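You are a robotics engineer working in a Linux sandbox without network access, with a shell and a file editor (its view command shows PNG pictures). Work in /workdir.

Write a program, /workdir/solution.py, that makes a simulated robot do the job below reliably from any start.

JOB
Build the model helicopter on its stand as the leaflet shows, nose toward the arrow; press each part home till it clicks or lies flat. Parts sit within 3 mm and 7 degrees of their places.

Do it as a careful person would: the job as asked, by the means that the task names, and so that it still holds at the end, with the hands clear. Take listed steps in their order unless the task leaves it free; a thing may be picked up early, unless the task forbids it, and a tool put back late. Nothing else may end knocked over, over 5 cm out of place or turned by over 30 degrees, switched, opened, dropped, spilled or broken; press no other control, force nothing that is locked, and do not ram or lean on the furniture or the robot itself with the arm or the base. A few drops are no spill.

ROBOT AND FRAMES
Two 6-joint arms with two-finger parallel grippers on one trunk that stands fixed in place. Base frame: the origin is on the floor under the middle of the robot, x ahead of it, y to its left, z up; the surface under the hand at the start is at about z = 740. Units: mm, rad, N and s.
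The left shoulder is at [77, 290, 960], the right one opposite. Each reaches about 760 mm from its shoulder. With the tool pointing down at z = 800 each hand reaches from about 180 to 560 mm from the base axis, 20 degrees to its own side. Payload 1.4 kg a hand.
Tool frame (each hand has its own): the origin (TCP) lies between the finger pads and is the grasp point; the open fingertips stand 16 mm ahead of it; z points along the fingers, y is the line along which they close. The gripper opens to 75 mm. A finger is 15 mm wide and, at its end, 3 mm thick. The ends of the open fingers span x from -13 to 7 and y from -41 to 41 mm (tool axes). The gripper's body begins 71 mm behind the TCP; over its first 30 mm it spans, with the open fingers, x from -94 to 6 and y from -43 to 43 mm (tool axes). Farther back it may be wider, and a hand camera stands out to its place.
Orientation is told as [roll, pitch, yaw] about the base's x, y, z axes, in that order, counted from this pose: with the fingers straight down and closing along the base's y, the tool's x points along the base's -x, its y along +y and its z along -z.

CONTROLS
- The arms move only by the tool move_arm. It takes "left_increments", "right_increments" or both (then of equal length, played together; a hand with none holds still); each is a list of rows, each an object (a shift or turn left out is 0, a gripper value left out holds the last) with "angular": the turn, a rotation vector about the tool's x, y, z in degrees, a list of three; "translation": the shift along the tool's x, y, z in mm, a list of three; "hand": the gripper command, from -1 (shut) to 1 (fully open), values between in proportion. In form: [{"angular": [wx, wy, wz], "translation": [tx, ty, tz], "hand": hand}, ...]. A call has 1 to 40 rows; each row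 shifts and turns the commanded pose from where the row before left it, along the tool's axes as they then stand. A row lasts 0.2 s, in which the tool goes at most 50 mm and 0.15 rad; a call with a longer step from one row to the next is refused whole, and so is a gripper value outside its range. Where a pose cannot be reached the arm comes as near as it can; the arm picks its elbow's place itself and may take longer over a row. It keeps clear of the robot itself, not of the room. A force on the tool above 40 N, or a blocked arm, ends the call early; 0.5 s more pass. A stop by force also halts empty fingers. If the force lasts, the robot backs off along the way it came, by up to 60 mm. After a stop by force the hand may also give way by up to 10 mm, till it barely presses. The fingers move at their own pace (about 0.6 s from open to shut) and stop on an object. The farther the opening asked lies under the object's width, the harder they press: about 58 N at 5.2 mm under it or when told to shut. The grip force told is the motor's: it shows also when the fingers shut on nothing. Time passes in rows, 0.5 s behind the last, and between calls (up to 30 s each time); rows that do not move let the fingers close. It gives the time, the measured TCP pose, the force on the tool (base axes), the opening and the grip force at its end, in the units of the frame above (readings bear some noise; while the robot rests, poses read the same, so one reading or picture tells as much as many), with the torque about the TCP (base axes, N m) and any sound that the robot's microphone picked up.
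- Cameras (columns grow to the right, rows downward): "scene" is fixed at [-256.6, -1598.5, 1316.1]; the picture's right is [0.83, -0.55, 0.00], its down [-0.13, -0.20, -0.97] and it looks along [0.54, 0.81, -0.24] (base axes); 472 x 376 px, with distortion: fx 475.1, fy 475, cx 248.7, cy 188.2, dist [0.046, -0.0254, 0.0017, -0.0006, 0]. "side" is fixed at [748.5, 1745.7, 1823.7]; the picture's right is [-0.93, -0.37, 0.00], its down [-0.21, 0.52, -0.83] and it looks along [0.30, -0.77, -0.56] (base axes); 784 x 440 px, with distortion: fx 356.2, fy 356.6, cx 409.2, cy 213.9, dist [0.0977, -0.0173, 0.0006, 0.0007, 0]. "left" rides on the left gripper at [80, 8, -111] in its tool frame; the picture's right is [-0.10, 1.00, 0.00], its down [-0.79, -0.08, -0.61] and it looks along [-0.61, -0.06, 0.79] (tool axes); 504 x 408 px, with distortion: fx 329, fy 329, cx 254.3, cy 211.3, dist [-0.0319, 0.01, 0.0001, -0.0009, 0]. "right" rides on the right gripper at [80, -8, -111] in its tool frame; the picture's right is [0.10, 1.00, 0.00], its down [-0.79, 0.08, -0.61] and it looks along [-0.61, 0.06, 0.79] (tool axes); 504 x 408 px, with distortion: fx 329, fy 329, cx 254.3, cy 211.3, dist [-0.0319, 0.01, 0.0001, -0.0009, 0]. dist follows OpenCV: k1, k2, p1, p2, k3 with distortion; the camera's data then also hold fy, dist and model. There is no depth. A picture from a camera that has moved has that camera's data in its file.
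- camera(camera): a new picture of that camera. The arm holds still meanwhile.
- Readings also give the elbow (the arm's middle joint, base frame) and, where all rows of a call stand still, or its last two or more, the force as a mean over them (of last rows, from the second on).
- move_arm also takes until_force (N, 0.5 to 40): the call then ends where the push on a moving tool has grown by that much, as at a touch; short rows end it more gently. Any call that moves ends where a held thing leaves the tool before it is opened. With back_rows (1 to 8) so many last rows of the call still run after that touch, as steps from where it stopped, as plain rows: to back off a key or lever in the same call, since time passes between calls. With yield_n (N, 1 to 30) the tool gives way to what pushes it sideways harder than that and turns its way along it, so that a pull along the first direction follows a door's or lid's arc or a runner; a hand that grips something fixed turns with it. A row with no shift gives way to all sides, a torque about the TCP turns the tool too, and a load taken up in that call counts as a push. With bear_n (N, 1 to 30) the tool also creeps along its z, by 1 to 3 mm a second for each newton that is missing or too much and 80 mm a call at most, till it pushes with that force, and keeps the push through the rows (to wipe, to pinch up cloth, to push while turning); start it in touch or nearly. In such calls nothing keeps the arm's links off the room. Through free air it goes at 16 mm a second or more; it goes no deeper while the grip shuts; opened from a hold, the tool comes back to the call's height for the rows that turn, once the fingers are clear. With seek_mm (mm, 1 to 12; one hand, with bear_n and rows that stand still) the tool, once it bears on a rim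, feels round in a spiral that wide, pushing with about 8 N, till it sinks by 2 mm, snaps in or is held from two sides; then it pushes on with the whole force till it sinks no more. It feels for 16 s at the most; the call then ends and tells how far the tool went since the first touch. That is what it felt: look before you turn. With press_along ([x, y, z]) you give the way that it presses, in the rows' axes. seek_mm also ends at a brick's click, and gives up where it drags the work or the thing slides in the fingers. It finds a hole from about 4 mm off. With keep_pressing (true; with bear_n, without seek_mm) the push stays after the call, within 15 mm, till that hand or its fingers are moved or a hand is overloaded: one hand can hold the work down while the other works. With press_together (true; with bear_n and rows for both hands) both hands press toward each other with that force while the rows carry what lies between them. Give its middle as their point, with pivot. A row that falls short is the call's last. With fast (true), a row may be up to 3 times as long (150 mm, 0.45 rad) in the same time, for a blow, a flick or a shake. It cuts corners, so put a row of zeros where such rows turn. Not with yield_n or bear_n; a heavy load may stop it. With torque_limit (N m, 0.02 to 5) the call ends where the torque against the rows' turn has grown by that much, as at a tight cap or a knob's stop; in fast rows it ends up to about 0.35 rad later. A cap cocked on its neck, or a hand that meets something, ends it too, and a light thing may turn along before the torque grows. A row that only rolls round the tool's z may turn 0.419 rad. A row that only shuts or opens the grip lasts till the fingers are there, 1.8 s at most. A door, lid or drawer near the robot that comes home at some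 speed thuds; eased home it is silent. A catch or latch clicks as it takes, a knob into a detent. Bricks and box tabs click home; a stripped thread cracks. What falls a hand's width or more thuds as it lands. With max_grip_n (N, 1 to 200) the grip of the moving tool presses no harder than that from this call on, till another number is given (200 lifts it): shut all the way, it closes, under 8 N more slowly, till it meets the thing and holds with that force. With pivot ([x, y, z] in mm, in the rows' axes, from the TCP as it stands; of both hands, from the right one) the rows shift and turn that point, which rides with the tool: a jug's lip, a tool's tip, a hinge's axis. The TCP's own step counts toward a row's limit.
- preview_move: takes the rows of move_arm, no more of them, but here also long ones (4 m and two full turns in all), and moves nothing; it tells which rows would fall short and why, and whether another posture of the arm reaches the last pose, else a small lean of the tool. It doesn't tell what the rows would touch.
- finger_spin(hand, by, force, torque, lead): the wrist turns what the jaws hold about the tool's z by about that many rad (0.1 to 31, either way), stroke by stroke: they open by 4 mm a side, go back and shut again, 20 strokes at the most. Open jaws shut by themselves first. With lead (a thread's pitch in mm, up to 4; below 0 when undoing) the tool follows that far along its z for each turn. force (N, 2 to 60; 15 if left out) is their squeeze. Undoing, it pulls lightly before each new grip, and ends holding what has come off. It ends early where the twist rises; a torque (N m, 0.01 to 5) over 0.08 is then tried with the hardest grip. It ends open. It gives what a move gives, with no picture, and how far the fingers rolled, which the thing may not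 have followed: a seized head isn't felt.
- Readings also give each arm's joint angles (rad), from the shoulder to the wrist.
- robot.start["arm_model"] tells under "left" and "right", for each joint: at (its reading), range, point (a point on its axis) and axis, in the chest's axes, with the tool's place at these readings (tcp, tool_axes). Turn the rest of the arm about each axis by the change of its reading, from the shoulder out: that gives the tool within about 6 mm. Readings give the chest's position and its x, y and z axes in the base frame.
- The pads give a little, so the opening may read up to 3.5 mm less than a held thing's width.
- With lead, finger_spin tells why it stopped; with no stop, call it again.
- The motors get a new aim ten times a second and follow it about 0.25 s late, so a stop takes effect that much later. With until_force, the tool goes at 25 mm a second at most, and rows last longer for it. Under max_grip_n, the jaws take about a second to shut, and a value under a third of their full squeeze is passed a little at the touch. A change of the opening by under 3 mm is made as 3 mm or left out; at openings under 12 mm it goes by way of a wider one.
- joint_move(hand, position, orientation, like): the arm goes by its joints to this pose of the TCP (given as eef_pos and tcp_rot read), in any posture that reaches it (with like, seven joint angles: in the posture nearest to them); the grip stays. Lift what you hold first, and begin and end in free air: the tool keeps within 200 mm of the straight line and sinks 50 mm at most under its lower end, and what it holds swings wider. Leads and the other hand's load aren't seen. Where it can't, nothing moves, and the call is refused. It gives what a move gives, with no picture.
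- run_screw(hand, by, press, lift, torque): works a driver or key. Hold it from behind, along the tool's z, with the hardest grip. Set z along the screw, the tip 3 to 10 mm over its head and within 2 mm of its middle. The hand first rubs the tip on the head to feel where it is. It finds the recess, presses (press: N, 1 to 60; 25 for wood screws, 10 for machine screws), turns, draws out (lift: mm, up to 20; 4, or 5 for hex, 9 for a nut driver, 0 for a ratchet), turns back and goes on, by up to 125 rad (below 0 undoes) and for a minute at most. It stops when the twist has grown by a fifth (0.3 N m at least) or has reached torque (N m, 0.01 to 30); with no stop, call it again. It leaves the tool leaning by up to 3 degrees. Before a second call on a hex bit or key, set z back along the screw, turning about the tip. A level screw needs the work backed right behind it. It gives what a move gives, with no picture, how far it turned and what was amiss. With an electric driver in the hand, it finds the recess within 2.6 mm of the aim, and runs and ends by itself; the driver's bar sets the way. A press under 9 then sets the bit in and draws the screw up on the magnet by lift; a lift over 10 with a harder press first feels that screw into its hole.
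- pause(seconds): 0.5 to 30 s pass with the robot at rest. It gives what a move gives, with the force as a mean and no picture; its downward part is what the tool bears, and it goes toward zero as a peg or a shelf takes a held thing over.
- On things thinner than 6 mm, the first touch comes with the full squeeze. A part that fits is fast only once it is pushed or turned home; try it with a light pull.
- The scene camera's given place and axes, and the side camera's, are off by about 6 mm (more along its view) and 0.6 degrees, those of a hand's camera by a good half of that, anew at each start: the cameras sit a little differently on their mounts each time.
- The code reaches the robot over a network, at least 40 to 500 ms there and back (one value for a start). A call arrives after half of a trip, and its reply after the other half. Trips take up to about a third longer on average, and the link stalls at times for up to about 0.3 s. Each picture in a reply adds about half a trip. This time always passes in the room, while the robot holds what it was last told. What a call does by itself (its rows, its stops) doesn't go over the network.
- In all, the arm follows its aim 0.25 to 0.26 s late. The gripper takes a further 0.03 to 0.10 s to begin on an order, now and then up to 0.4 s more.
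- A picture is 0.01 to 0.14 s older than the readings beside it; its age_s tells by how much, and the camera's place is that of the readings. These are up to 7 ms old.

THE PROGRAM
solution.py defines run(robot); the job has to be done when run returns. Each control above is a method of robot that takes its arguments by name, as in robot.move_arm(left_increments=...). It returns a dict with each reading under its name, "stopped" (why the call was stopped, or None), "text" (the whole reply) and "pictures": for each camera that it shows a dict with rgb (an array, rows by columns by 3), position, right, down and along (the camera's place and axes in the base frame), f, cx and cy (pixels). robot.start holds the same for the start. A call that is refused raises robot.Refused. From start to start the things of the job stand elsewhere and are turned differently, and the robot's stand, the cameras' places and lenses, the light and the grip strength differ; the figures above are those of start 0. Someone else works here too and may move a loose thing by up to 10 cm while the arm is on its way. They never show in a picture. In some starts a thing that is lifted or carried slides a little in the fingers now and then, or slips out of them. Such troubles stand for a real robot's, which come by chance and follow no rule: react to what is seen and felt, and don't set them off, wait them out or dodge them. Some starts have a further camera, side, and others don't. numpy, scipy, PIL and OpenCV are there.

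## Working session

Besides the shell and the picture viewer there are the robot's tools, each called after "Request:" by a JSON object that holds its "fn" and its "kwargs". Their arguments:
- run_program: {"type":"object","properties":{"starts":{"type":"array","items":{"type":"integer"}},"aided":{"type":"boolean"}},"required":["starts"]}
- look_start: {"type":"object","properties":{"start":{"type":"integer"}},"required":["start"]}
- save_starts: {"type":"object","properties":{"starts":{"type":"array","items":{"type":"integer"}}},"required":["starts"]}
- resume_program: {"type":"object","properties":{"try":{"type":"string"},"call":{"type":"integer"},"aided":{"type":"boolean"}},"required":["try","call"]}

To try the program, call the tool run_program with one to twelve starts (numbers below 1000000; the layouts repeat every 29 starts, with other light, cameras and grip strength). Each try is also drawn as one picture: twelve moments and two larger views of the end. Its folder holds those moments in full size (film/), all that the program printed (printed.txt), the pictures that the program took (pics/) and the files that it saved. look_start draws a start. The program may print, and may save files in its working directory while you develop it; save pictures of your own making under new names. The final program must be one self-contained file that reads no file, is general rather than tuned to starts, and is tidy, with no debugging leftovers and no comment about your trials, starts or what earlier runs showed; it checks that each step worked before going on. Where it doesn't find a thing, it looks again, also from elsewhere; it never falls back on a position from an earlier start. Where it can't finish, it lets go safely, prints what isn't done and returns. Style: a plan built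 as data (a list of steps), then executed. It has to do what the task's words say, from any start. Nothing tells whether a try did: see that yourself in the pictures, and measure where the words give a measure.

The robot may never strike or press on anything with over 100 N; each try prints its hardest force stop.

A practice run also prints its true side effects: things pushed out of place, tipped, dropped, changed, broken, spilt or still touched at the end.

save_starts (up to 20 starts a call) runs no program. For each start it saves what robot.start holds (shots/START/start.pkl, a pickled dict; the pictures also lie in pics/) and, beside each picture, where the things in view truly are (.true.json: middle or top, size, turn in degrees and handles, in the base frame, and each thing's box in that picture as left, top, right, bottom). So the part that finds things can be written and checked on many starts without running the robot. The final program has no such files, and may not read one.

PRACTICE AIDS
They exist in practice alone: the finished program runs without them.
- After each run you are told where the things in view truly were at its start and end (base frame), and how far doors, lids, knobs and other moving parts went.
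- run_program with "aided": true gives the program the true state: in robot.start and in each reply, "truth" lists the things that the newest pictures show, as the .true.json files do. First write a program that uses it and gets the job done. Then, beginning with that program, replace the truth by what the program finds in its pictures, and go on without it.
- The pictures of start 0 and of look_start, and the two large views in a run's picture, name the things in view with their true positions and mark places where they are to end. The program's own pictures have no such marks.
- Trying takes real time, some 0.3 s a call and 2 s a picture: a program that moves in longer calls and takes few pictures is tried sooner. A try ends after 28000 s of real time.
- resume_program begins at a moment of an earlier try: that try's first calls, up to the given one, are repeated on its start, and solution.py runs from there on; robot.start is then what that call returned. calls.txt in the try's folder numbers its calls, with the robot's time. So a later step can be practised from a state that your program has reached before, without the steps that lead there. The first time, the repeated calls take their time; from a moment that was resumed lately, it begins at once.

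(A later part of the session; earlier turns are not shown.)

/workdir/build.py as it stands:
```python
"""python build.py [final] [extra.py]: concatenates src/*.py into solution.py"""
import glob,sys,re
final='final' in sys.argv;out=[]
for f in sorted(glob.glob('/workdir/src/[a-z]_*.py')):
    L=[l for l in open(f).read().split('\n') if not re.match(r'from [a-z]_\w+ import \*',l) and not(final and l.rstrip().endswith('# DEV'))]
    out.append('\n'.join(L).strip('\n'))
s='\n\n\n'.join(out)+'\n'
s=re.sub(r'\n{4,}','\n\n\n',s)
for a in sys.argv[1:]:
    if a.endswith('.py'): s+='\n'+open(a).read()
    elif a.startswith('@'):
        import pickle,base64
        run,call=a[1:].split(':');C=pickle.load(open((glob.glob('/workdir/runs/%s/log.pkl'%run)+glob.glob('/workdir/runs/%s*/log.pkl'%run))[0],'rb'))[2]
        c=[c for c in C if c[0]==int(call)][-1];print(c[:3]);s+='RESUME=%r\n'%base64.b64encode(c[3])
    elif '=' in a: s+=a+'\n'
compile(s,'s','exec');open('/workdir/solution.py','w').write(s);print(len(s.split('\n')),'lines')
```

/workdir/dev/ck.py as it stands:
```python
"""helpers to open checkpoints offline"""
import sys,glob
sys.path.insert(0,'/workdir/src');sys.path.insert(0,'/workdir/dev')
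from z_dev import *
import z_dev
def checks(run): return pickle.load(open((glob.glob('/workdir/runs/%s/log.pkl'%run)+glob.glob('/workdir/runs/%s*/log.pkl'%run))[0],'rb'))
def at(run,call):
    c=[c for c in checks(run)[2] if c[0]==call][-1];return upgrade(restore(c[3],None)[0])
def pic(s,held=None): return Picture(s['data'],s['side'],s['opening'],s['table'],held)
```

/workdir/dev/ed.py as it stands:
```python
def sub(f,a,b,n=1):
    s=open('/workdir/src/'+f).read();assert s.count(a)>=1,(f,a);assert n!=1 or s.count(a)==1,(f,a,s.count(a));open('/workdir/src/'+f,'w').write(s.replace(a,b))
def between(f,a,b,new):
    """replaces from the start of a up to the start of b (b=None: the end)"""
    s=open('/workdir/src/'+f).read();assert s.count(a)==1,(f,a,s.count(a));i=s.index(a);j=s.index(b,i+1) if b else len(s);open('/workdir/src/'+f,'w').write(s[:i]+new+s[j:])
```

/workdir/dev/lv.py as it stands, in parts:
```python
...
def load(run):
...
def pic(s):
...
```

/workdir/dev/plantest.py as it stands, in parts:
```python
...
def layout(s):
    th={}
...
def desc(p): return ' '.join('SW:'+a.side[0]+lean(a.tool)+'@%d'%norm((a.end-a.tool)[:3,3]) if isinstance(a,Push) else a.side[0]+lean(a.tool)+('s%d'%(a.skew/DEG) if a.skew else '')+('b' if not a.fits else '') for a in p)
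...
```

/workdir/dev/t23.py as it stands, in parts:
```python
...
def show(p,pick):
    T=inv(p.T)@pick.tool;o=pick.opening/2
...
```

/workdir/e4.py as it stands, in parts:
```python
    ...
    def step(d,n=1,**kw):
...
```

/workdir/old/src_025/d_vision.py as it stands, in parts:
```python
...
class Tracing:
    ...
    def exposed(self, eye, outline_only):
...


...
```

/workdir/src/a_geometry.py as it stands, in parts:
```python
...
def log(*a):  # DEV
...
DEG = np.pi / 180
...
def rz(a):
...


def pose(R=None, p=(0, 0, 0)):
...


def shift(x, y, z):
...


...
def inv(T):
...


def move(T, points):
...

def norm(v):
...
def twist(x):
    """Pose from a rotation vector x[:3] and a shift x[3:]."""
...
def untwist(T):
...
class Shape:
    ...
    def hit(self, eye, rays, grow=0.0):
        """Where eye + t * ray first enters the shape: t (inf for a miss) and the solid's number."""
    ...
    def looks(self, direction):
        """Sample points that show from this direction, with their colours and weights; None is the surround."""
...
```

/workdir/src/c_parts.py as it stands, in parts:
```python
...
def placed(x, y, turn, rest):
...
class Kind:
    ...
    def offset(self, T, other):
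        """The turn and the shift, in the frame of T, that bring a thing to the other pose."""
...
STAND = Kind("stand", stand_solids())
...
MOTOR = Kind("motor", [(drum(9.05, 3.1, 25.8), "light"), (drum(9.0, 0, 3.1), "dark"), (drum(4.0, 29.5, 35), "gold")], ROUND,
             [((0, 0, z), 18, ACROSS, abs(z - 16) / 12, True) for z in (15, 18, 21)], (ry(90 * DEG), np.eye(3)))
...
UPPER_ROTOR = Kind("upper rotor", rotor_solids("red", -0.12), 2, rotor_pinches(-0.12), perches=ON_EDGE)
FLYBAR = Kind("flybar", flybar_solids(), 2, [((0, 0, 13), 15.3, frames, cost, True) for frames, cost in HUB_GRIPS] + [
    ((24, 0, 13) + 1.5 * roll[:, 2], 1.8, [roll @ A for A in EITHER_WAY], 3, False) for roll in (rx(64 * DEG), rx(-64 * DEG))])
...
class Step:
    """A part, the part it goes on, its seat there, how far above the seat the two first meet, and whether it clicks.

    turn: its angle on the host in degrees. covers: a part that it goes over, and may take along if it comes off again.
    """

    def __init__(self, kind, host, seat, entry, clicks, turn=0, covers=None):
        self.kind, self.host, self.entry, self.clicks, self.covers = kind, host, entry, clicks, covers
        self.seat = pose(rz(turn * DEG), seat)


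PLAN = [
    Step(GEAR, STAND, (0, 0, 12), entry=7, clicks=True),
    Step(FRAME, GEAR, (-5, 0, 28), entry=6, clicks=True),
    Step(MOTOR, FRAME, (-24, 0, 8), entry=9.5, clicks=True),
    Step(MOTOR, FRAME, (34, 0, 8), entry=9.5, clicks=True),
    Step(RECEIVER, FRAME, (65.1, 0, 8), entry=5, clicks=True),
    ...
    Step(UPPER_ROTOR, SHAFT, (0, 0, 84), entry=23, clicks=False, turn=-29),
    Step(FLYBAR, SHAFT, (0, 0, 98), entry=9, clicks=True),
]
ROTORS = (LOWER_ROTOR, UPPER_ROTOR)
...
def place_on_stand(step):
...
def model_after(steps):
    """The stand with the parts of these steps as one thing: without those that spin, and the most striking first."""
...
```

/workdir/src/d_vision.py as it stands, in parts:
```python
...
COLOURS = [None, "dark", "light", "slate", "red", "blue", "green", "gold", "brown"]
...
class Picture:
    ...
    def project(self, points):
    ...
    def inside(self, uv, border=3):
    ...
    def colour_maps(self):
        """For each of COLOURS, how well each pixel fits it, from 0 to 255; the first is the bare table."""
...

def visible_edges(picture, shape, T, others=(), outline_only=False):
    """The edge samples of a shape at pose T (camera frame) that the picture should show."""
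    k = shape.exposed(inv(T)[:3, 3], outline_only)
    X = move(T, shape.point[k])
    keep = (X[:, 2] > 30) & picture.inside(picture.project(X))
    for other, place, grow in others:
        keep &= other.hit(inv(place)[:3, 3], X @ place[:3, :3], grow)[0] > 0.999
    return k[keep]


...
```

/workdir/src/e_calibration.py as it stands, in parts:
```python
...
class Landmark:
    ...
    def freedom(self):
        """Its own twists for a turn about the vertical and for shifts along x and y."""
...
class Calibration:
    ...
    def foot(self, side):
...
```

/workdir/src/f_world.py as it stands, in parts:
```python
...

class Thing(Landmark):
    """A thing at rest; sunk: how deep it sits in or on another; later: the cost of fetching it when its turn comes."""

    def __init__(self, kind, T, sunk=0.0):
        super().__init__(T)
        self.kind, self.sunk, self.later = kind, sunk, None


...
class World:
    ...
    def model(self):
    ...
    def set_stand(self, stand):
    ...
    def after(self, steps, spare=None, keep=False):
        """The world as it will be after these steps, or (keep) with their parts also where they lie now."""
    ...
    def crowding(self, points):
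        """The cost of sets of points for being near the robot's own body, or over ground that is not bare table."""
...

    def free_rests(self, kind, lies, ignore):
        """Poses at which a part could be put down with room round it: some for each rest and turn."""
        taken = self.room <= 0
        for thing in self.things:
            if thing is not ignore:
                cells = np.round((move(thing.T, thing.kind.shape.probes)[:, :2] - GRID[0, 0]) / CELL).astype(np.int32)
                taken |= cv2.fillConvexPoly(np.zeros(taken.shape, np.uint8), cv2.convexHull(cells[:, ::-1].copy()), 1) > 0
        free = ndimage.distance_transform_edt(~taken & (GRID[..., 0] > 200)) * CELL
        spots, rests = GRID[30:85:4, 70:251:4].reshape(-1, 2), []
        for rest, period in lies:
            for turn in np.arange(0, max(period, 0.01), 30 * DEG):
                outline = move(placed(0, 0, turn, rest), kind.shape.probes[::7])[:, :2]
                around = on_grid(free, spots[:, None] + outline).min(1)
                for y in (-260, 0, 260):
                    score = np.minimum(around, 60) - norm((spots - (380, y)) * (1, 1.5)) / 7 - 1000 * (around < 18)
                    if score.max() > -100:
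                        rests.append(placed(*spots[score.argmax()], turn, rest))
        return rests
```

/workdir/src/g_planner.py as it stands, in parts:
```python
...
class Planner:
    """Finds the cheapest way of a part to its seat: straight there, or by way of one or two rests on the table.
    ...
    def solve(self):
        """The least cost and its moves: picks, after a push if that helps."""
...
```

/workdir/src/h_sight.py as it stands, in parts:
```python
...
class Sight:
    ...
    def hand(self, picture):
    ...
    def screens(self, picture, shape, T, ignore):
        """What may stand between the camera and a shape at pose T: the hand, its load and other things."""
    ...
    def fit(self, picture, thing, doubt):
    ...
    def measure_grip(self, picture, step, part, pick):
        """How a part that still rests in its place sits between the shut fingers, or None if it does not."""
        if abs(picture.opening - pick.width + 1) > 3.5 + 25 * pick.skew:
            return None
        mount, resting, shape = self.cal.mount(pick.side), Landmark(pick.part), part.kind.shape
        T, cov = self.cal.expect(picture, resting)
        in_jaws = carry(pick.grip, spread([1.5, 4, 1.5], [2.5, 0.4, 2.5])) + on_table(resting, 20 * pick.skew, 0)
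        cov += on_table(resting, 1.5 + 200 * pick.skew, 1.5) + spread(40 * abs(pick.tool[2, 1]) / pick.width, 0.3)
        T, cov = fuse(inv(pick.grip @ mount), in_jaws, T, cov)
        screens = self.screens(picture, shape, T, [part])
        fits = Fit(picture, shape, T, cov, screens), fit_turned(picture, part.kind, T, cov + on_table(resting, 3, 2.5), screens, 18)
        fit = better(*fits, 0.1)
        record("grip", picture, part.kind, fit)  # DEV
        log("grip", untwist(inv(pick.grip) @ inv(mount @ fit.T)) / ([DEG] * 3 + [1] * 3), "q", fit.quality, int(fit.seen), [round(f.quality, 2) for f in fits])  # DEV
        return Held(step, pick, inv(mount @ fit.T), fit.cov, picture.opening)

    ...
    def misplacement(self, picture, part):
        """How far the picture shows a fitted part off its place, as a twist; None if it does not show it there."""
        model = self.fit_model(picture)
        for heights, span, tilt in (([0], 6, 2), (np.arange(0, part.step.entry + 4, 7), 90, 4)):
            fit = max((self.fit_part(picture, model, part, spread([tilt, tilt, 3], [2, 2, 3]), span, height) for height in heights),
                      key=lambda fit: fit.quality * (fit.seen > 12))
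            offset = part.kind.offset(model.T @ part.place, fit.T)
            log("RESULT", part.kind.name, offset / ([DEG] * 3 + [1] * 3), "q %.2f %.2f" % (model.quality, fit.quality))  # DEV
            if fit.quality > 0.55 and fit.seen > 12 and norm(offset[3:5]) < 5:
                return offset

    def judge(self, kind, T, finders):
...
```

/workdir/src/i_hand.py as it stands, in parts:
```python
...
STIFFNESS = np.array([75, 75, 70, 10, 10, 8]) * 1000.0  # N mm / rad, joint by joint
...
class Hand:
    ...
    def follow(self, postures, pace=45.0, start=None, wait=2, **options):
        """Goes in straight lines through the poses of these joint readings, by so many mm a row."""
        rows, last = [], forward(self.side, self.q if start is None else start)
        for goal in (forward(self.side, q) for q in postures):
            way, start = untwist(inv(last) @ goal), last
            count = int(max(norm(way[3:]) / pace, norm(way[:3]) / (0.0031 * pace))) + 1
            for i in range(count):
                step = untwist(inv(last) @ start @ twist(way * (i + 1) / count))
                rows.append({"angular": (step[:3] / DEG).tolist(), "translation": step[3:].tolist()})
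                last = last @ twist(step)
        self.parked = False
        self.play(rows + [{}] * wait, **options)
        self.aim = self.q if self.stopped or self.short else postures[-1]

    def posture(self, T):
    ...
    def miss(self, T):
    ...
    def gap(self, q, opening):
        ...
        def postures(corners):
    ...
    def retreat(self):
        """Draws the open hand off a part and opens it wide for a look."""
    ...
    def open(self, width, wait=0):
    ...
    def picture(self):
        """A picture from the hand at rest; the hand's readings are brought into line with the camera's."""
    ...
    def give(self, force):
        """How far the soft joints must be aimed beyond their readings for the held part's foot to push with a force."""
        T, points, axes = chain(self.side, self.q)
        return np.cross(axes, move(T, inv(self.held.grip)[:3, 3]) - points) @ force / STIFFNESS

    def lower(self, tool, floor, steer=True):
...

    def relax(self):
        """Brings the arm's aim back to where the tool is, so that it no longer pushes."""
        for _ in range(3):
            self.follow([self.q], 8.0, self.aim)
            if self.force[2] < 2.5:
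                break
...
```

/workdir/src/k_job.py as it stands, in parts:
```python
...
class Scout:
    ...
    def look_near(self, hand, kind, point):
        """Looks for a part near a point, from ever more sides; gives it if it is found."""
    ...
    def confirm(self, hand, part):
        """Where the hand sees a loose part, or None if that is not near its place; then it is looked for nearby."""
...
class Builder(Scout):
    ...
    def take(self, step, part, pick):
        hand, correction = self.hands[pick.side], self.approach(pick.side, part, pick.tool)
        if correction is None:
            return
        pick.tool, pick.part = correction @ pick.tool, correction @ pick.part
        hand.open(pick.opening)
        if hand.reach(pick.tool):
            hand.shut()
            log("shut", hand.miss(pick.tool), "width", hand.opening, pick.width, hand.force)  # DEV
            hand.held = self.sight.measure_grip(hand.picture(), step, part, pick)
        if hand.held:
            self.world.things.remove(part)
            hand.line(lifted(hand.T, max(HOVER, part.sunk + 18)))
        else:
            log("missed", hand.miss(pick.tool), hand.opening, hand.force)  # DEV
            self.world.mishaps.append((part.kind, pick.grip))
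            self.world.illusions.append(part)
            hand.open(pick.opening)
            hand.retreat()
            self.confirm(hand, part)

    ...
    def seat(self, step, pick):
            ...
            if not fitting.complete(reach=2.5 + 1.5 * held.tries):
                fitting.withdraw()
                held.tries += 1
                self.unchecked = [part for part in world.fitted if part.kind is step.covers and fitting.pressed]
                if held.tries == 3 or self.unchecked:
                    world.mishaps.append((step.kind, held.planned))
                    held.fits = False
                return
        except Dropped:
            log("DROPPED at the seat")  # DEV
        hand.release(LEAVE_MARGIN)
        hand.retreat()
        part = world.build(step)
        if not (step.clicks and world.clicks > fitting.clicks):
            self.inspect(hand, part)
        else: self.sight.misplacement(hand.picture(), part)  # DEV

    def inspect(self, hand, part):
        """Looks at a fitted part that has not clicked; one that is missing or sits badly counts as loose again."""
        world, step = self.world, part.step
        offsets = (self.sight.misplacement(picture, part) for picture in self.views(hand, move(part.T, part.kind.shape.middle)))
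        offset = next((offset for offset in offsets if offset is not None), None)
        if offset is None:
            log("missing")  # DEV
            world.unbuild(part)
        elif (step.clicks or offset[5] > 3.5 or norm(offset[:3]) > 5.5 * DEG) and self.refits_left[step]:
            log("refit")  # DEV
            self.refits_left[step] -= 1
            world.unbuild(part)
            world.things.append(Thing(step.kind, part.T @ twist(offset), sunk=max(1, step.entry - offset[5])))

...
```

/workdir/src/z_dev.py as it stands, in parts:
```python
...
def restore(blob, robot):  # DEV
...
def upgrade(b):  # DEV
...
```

```bash
cd /workdir; cp -r src old/src_037; cat > /tmp/e.py <<'E'
import sys;sys.path.insert(0,'dev')
from ed import *
# --- aim after a short row
sub('i_hand.py','''        self.aim = self.q if self.stopped or self.short else postures[-1]
''','''        self.aim = self.q - self.give(self.force) if self.stopped or self.short else postures[-1]
''')
sub('i_hand.py','''        return np.cross(axes, move(T, inv(self.held.grip)[:3, 3]) - points) @ force / STIFFNESS
''','''        foot = T @ inv(self.held.grip) if self.held else T
        return np.cross(axes, foot[:3, 3] - points) @ force / STIFFNESS
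''')
sub('i_hand.py','''    def relax(self):''','''    def drag(self, T):
        """Slides what the hand holds over the table, till the tool is near a pose or meets more than friction."""
        for _ in range(5):
            self.follow([self.aim + self.posture(T) - self.q], 4.0, self.aim)
            log("drag", self.miss(T), self.force)  # DEV
            if norm(self.miss(T)[:2]) < 4 or norm(self.force) > 12:
                break
        self.relax()

    def relax(self):''')
# --- room for the model
sub('f_world.py','''class Thing(Landmark):''','''def cramp(stand):
    """How much too near to the robot the finished model, or a hand at one of its seats, comes at this pose of the stand."""
    nearest_seat = min((stand @ place_on_stand(step))[0, 3] for step in PLAN)
    return max(0, 335 - nearest_seat, 205 - move(stand, model_after(tuple(PLAN)).shape.vertices)[:, 0].min())


class Thing(Landmark):''')
sub('f_world.py','''    def free_rests(self''','''    def roomier_place(self):
        """A place near its own to which the stand should be slid to give the model room, or None."""
        best, place = cramp(self.stand.T) - 15, None
        for ahead, turn in product((20, 29, 37), (0, -8, 8, -16, 16)):
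            T = shift(ahead, 0, 0) @ self.stand.T @ pose(rz(turn * DEG))
            cost = cramp(T) + 0.1 * ahead + 0.4 * abs(turn) + 100 * self.crowding(move(T, STAND.shape.probes))
            if cost < best and self.gap(STAND.shape, T, 15, self.stand) >= 15:
                best, place = cost, T
        return place

    def free_rests(self''')
sub('k_job.py','''                return
        except Dropped:
            log("DROPPED at the seat")  # DEV
''','''                return
            if step.host is STAND:
                self.make_room(hand)
        except Dropped:
            log("DROPPED at the seat")  # DEV
''')
sub('k_job.py','''    def inspect(self, hand, part):''','''    def make_room(self, hand):
        """Slides a stand that is too near to the robot a little away, by the part that has just clicked into it."""
        stand, place, before = self.world.stand, self.world.roomier_place(), hand.T
        if place is not None:
            hand.drag(place @ inv(stand.T) @ before)
            slide = stand.freedom().T @ untwist(inv(stand.T) @ hand.T @ inv(before) @ stand.T)
            log("slide", slide / (DEG, 1, 1), hand.force)  # DEV
            self.world.set_stand(Thing(STAND, stand.T @ twist(stand.freedom() @ slide)))
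            for thing in self.world.things:
                thing.later = None

    def inspect(self, hand, part):''')
# --- a grip that is too wide
sub('h_sight.py','''        if abs(picture.opening - pick.width + 1) > 3.5 + 25 * pick.skew:''','''        if abs(picture.opening - pick.width + 1.6) > 2.9 + 10 * pick.skew:''')
sub('k_job.py','''            hand.open(pick.opening)
            hand.retreat()
            self.confirm(hand, part)
''','''            mistaken = pick.width < hand.opening < pick.opening - 3 and not part.sunk
            hand.open(pick.opening)
            hand.retreat()
            if mistaken:
                self.world.things.remove(part)
                self.look_near(hand, part.kind, part.T[:3, 3])
            else:
                self.confirm(hand, part)
''')
sub('c_parts.py','entry=9, clicks=True),\n]','entry=9, clicks=True, covers=UPPER_ROTOR),\n]')
sub('c_parts.py','covers: a part that it goes over, and may take along if it comes off again.','covers: a part that it goes over, and may disturb in a try that fails.')
E
python /tmp/e.py; cat v/pt1.txt v/pt2.txt; grep -n "later" src/*.py | cut -c1-170
```

```text
0 28s lower 13(l+45 l+45 r-14 r-14); upper 17(r+40 r+40)
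1 15s [0:flyba 20 l+35 l+35 l-10 l-10]; space?; upper 14(r+45 r+45 l-14 l-14)
2 50s upper 16(r+59/t-59s23b r+59/t-59s24b r+14 r+14)
17 85s lower 15(l+59/t59s24b l+59/t59s23b l-4 l-4); upper 17(r-59/t-59s24b r-52/t-52s31b l+10 l+10)
src/f_world.py:26:    """A thing at rest; sunk: how deep it sits in or on another; later: the cost of fetching it when its turn comes."""
src/f_world.py:30:        self.kind, self.sunk, self.later = kind, sunk, None
src/f_world.py:95:        later = copy(self)
src/f_world.py:96:        later.things, later.fitted = list(self.things), list(self.fitted)
src/f_world.py:98:            for used in [thing for thing in later.loose(step.kind) if thing is not spare and not keep][:1]:
src/f_world.py:99:                later.things.remove(used)
src/f_world.py:100:            later.build(step)
src/f_world.py:101:        return later
src/g_planner.py:159:        later = world.after(self.first, part)
src/g_planner.py:160:        self.goal = Station(self, later, later.seat(step), step.entry + 10, seat=True)
src/k_job.py:296:                thing.later = None
src/k_job.py:327:        """The later steps' parts that the growing model would shut in, each with the cost and the moves that fetch it in time."""
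src/k_job.py:333:                if part.later is None:
src/k_job.py:334:                    part.later = Planner(world.after(todo[:i], part), step, part).solve()[0]
src/k_job.py:335:                if part.later > 15:
src/k_job.py:337:                    if cost < part.later - 1.5 and (cost < 17 or i == 1
```

```bash
cd /workdir; export OMP_NUM_THREADS=1; cat > /tmp/e.py <<'E'
import sys;sys.path.insert(0,'dev')
from ed import *
sub('d_vision.py','''def visible_edges(picture, shape, T, others=(), outline_only=False):
    """The edge samples of a shape at pose T (camera frame) that the picture should show."""
    k = shape.exposed(inv(T)[:3, 3], outline_only)
    X = move(T, shape.point[k])
    keep = (X[:, 2] > 30) & picture.inside(picture.project(X))
    for other, place, grow in others:
        keep &= other.hit(inv(place)[:3, 3], X @ place[:3, :3], grow)[0] > 0.999
    return k[keep]
''','''def in_view(picture, points, others):
    """Which of these points (camera frame) lie in the picture and behind none of the other shapes."""
    keep = (points[:, 2] > 30) & picture.inside(picture.project(points))
    for other, place, grow in others:
        keep &= other.hit(inv(place)[:3, 3], points @ place[:3, :3], grow)[0] > 0.999
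    return keep


def visible_edges(picture, shape, T, others=(), outline_only=False):
    """The edge samples of a shape at pose T (camera frame) that the picture should show."""
    k = shape.exposed(inv(T)[:3, 3], outline_only)
    return k[in_view(picture, move(T, shape.point[k]), others)]


def colour_match(picture, shape, T, others):
    """The share of what shows of a shape at pose T (camera frame) that has the colour of its first solid, where it should."""
    points, colours = shape.looks(inv(T)[:3, 3] - shape.middle)
    points = move(T, points[colours == shape.pieces[0][1]])
    u, v = picture.project(points[in_view(picture, points, others)]).round().astype(int).T
    return picture.colour_maps()[COLOURS.index(shape.pieces[0][1]), v, u].sum() / (255.0 * len(u) + 1)
''')
E
python /tmp/e.py; cat > dev/cm.py <<'E'
import sys;sys.path.insert(0,'/workdir/dev')
from ck import *
import lv,collections
D=collections.defaultdict(list)
for run in sys.argv[1:]:
    S,E,C=lv.load(run)[:3]
    for i,(tag,n,name,a) in enumerate(E):
        if tag=='locate' and a[0][1]>.55 and a[0][2]>12:
            t=S[n]['time'];c=[c for c in C if restore(c[3],None)[2]<=t][-1];b=upgrade(restore(c[3],None)[0])
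            kind=[s.kind for s in PLAN if s.kind.name==name.split('_')[0]]
            if not kind or i+1<len(E) and E[i-2][0]=='held': continue
            kind=kind[0];p=pic(S[n])
            ig=[x for x in b.world.things if x.kind is kind and (kind is not MOTOR or x not in b.world.fitted)]
            m=colour_match(p,kind.shape,a[0][0],b.sight.screens(p,kind.shape,a[0][0],ig))
            D[kind.name].append(round(m,2))
            if m<.3: print(run,n,t,name,a[0][1:3],m)
for k,v in D.items(): print(k,sorted(map(float,v)))
E
sed -n 1,25p dev/lv.py | cut -c1-200; timeout 500 python dev/cm.py 034_start51 034_start56 034_start1 034_start29 034_start31 034_start41
```

```text
"""python dev/lv.py RUN [list] | RUN n1 n2 a-b ... [z=zoom] [raw] [c=cols]: montage of the program's pictures with fits -> v/a.png"""
import sys,pickle
sys.path.insert(0,'/workdir/src')
from h_sight import *
import c_parts
KINDS={k.name:k for k in vars(c_parts).values() if isinstance(k,Kind)}
KINDS.update({n:m for i in range(15) for m in [model_after(tuple(PLAN[:i]))] for n in ('model%d'%i,'model_%d'%len(m.shape.pieces))})
def load(run):
    import glob
    f=(glob.glob('/workdir/runs/%s/log.pkl'%run)+glob.glob('/workdir/runs/%s*/log.pkl'%run))[0]
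    S,E=pickle.load(open(f,'rb'))[:2]
    def chunks(g):
        with open(g,'rb') as h:
            while h.peek(1): yield from pickle.load(h)
    for s,rgb in zip(S,[r for g in sorted(glob.glob(f[:-7]+'rgb*.pkl')) for r in chunks(g)]): s['data']['rgb']=rgb
    return S,E
def pic(s):
    return Picture(s['data'],s['side'],s['opening'],s['table'])
def draw(img,p,shape,T,col,z,o=(0,0)):
    k=visible_edges(p,shape,T)
    for u,v in ((p.project(move(T,shape.point[k]))+.5-o)*z-.5):
        cv2.circle(img,(int(round(u)),int(round(v))),1 if z>1.5 else 0,col,-1)
if __name__=='__main__':
    S,E=load(sys.argv[1]);args=sys.argv[2:]
    if not args or args==['list']:Traceback (most recent call last):
  File "/workdir/dev/cm.py", line 6, in <module>
    S,E,C=lv.load(run)[:3]
    ^^^^^
ValueError: not enough values to unpack (expected 3, got 2)
```

```bash
cd /workdir; export OMP_NUM_THREADS=1; sed -i 's/S,E,C=lv.load(run)\[:3\]/S,E=lv.load(run);C=checks(run)[2];CT=[restore(c[3],None)[2] for c in C]/; s/c=\[c for c in C if restore(c\[3\],None)\[2\]<=t\]\[-1\]/c=[c for c,ct in zip(C,CT) if ct<t][-1]/' dev/cm.py; timeout 550 python dev/cm.py 034_start51 034_start56 034_start1 034_start29 034_start31 034_start41; cat v/pt1.txt v/pt2.txt
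```

```text
034_start51 100 1111.5 battery (np.float64(0.9270842503219286), np.float64(31.9820290438463)) 0.0
034_start51 110 1244.5 battery (np.float64(0.731787848498921), np.float64(82.63651944111493)) 0.0
landing gear [0.92, 0.93, 0.93, 0.94, 0.95, 1.0]
frame [0.76, 0.91, 0.93, 0.94, 0.95, 1.0]
motor [0.41, 0.61, 0.7, 0.72, 0.78, 0.86, 0.89, 0.91, 0.94, 0.95, 0.95, 0.96]
receiver [0.65, 0.76, 0.84, 0.87, 0.87, 0.89]
battery [0.0, 0.0, 0.79, 0.89, 0.9, 0.91, 0.92, 0.94]
main shaft [0.89, 0.91, 0.92, 0.93, 0.93, 0.96]
canopy [0.63, 0.69, 0.7, 0.87, 0.92, 0.95]
tail boom [0.88, 0.89, 0.89, 0.91, 0.94, 0.95]
swashplate [0.81, 0.87, 0.89, 0.92, 0.93, 0.93]
lower rotor [0.85, 0.95, 0.97, 0.97, 0.98, 0.98]
spacer [0.63, 0.83, 0.88, 0.92, 0.92, 0.98]
upper rotor [0.8, 0.95, 0.98, 0.98, 1.0, 1.0]
flybar [0.52, 0.63, 0.79, 0.84, 0.86, 1.0]
0 28s lower 13(l+45 l+45 r-14 r-14); upper 17(r+40 r+40)
1 15s [0:flyba 20 l+35 l+35 l-10 l-10]; space?; upper 14(r+45 r+45 l-14 l-14)
2 50s upper 16(r+59/t-59s23b r+59/t-59s24b r+14 r+14)
17 85s lower 15(l+59/t59s24b l+59/t59s23b l-4 l-4); upper 17(r-59/t-59s24b r-52/t-52s31b l+10 l+10)
18 50s [0:flyba inf r+29 r+29 r-14 r-14]; tail  21(r+39/t34b r+39/t34b r-44/t-44b r+45/t45b r+10 r+10); space 13(r-40 r-40); upper 13(r+45 r+45 r+14 r+14)
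```

```bash
cd /workdir; export OMP_NUM_THREADS=1; cat > /tmp/e.py <<'E'
import sys;sys.path.insert(0,'dev')
from ed import *
sub('h_sight.py','''            if fit.quality > 0.55 and fit.seen > 12 and norm(offset[3:5]) < 5:
                return offset
''','''            colour = colour_match(picture, part.kind.shape, fit.T, self.screens(picture, part.kind.shape, fit.T, [part]))
            if fit.quality > 0.55 and fit.seen > 12 and colour > 0.25 and norm(offset[3:5]) < 5:
                return offset
''')
E
python /tmp/e.py; ps aux | grep plantest | head; sleep 400; cat v/pt1.txt v/pt2.txt
```

```text
agent    13833  0.0  0.0   4320  2680 ?        S    02:24   0:00 grep plantest
0 28s lower 13(l+45 l+45 r-14 r-14); upper 17(r+40 r+40)
1 15s [0:flyba 20 l+35 l+35 l-10 l-10]; space?; upper 14(r+45 r+45 l-14 l-14)
2 50s upper 16(r+59/t-59s23b r+59/t-59s24b r+14 r+14)
3 78s upper 17(r-59/t59s24b r-59/t59s24b r+10 r+10)
5 122s [1:motor 27 r+40s33 r+40 l+40 l-50]; [2:upper 19 r+52/t-52s31b r+59/t-59s24b r-10 r-10]; lower 17(l-52/t52s31b l-59/t59s23b r+14 r+14); flyba 13(r-29 r-29)
6 58s [0:lower 18 l+59/t59s24b l+59/t59s24b l+14 l+14]; upper 16(r+60/t-59s24b r+60/t-59s23b l-4 l-4)
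7 22s [0:flyba 26 l+35 l+35 l-14 l-14]
9 25s [0:upper 16 r+45 r+45 r+14 r+14]; lower 13(l+45 l+45 r-14 r-14)
10 74s [0:space 18 l+0 l+0 r+14 r+14]; lower 12(l+45 l+45 r-10 r-10); upper 16(r-59/t59s23b r-59/t59s23b r+14 r+14)
17 85s lower 15(l+59/t59s24b l+59/t59s23b l-4 l-4); upper 17(r-59/t-59s24b r-52/t-52s31b l+10 l+10)
18 50s [0:flyba inf r+29 r+29 r-14 r-14]; tail  21(r+39/t34b r+39/t34b r-44/t-44b r+45/t45b r+10 r+10); space 13(r-40 r-40); upper 13(r+45 r+45 r+14 r+14)
19 86s lower 18(l-59/t-59s24b l-59/t-59s24b r-14 r-14); upper 19(r-59/t59s24b r-59/t59s23b r+19 r+19); flyba 13(r+50 r+50 r-19 r-19)
20 34s lower 15(l-59/t59s24b l-59/t59s23b l+0 l+0); upper 13(r+45 r+45 r-14 r-14)
21 64s [0:flyba 18 r-14 r-14 r+14 r+14]; lower 12(l+45 l+45 r+14 r+14); upper 17(r-59/t59s24b r-59/t59s24b r+14 r+14)
22 34s [0:flyba 15 r-29 r-29 l+10 l+10]; lower 15(l-59/t59s23b l-59/t59s23b r+14 r+14)
23 53s main  18(r+57/t56 r+24 l+50 l-54); tail  20(r+41/t-34b r+41/t-34b r-44/t44b r+45/t-45b r+10 r+10); lower 12(l+40 l+40 r-14 r-14); upper 17(r+59/t-59s24b r+59/t-59s24b r+19 r+19)
24 12s [0:flyba 18 r-14 r-14 r-10 r-10]; lower 12(l+45 l+45 r+10 r+10); upper 15(r+45 r+45 r+10 r+10)
25 15s upper 12(r+45 r+45 r+14 r+14)
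26 50s [2:tail  18 r+37/t34b r+55/t-55b l+14 l+14]; upper 17(r+61/t-59s24b r+61/t-59s24b r+10 r+10); flyba 13(r-29 r-29 r+10 r+10)
27 53s lower 16(l-59/t-59s24b l-59/t-59s24b r+4 r+4); upper 15(r-59/t59s24b r-59/t59s23b r+4 r+4)
```

```bash
cd /workdir; export OMP_NUM_THREADS=1; cat > dev/fb.py <<'E'
import sys;sys.path.insert(0,'/workdir/dev')
from plantest import *
for s in (27,0):
    w=layout(s);print(s,w.roomier_place() is not None)
    w=w.after(PLAN[:13]);w.things=w.model()
    for i,(rest,per) in enumerate(FLYBAR.any_rests):
        if i:
            part=Thing(FLYBAR,placed(500,-220,-1.0,rest));w.things=w.model()+[part];t=time.time()
            c,m=Planner(w,PLAN[13],part).solve();print(i,rest[2,:3],c,desc(m),'%.0fs'%(time.time()-t))
for s in range(29):
    w=layout(s);p=w.roomier_place()
    if p is not None or cramp(w.stand.T)>0: print(s,cramp(w.stand.T),p is not None and (cramp(p),(p-w.stand.T)[:2,3],untwist(inv(w.stand.T)@p)[2]/DEG))
E
python dev/fb.py; sleep 120; tail -n 5 v/pt1.txt; tail -n 4 v/pt2.txt
```

```text
27 True
1 [-0.  0. -1.] inf  12s
2 [ 0.1  1.  -0. ] 14.912981870663799 r-26/t-25b r-64/t64b r+4 r+4 1s
3 [ 0.1 -0.7 -0.7] inf  11s
0 False
1 [-0.  0. -1.] inf  4s
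2 [ 0.1  1.  -0. ] 14.976888599203761 r+26/t25b r+64/t-64b r-14 r-14 0s
3 [ 0.1 -0.7 -0.7] inf  5s
2 13.084848305781122 False
11 83.35871299538013 (np.float64(35.53563268563221), array([37.,  0.]), np.float64(-16.000000000000004))
14 33.27467464903373 False
20 33.867497655659406 (0, array([37.,  0.]), np.float64(0.0))
22 31.599796358595256 (0, array([37.,  0.]), np.float64(0.0))
26 34.35618945099117 (0, array([37.,  0.]), np.float64(0.0))
27 27.69999999999999 (0, array([29.,  0.]), np.float64(0.0))
6 58s [0:lower 18 l+59/t59s24b l+59/t59s24b l+14 l+14]; upper 16(r+60/t-59s24b r+60/t-59s23b l-4 l-4)
7 22s [0:flyba 26 l+35 l+35 l-14 l-14]
9 25s [0:upper 16 r+45 r+45 r+14 r+14]; lower 13(l+45 l+45 r-14 r-14)
10 74s [0:space 18 l+0 l+0 r+14 r+14]; lower 12(l+45 l+45 r-10 r-10); upper 16(r-59/t59s23b r-59/t59s23b r+14 r+14)
11 140s [0:tail  25 r+44/t-44b r-45/t45b r+19 r+19]; upper 16(r+59/t-59s23b r-52/t-52s31b r+0 r+0)
26 50s [2:tail  18 r+37/t34b r+55/t-55b l+14 l+14]; upper 17(r+61/t-59s24b r+61/t-59s24b r+10 r+10); flyba 13(r-29 r-29 r+10 r+10)
27 53s lower 16(l-59/t-59s24b l-59/t-59s24b r+4 r+4); upper 15(r-59/t59s24b r-59/t59s23b r+4 r+4)
28 88s [0:flyba inf l+40 l+40 l-25 l-25]; [1:lower 19 l+59/t59s24b l+59/t59s24b l+14 l+14]; canop 15(l+45s33 l+45 l+0 l+0); tail  16(l+54/t-54b l+37/t35b l+19 l+19); upper 18(r+62/t-59s24b r+62/t-59s23b l-14 l-14)
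4 68s [0:flyba 24 r+35 r+35 r-19 r-19]; [7:upper 19 r+59/t-59s24b r+59/t-59s23b r+19 r+19]; lower 12(l+40 l+40 r-14 r-14)
```

```bash
cd /workdir; sleep 100; pkill -f plantest; tail -n 4 v/pt1.txt | cut -c1-300; tail -n 2 v/pt2.txt| cut -c1-300; python build.py; df -h /workdir | tail -1; du -sh runs
```

```text
10 74s [0:space 18 l+0 l+0 r+14 r+14]; lower 12(l+45 l+45 r-10 r-10); upper 16(r-59/t59s23b r-59/t59s23b r+14 r+14)
11 140s [0:tail  25 r+44/t-44b r-45/t45b r+19 r+19]; upper 16(r+59/t-59s23b r-52/t-52s31b r+0 r+0)
12 133s lower 16(l+61/t59s24b l+61/t59s24b l+14 l+14); upper 18(r-59/t59s24b r-59/t59s23b l-10 l-10); flyba 21(r+50 r+50 l-14 l-14)
13 53s space 13(r-10 r-10); upper 12(r+45 r+45 r+4 r+4); flyba 13(l+50 l+50 r+0 r+0)
8 21s [0:flyba 19 r-19 r-19 r-19 r-19]; motor 17(r+40s18 r+40 l+45 l-45); lower 13(l+40 l+40 r-10 r-10)
15 40s lower 13(l+45 l+45 r-14 r-14); upper 18(r-59/t59s24b r-59/t59s23b r+19 r+19)
2388 lines
/dev/vda        252G  6.6G   75G   9% /
5.0G	runs
```

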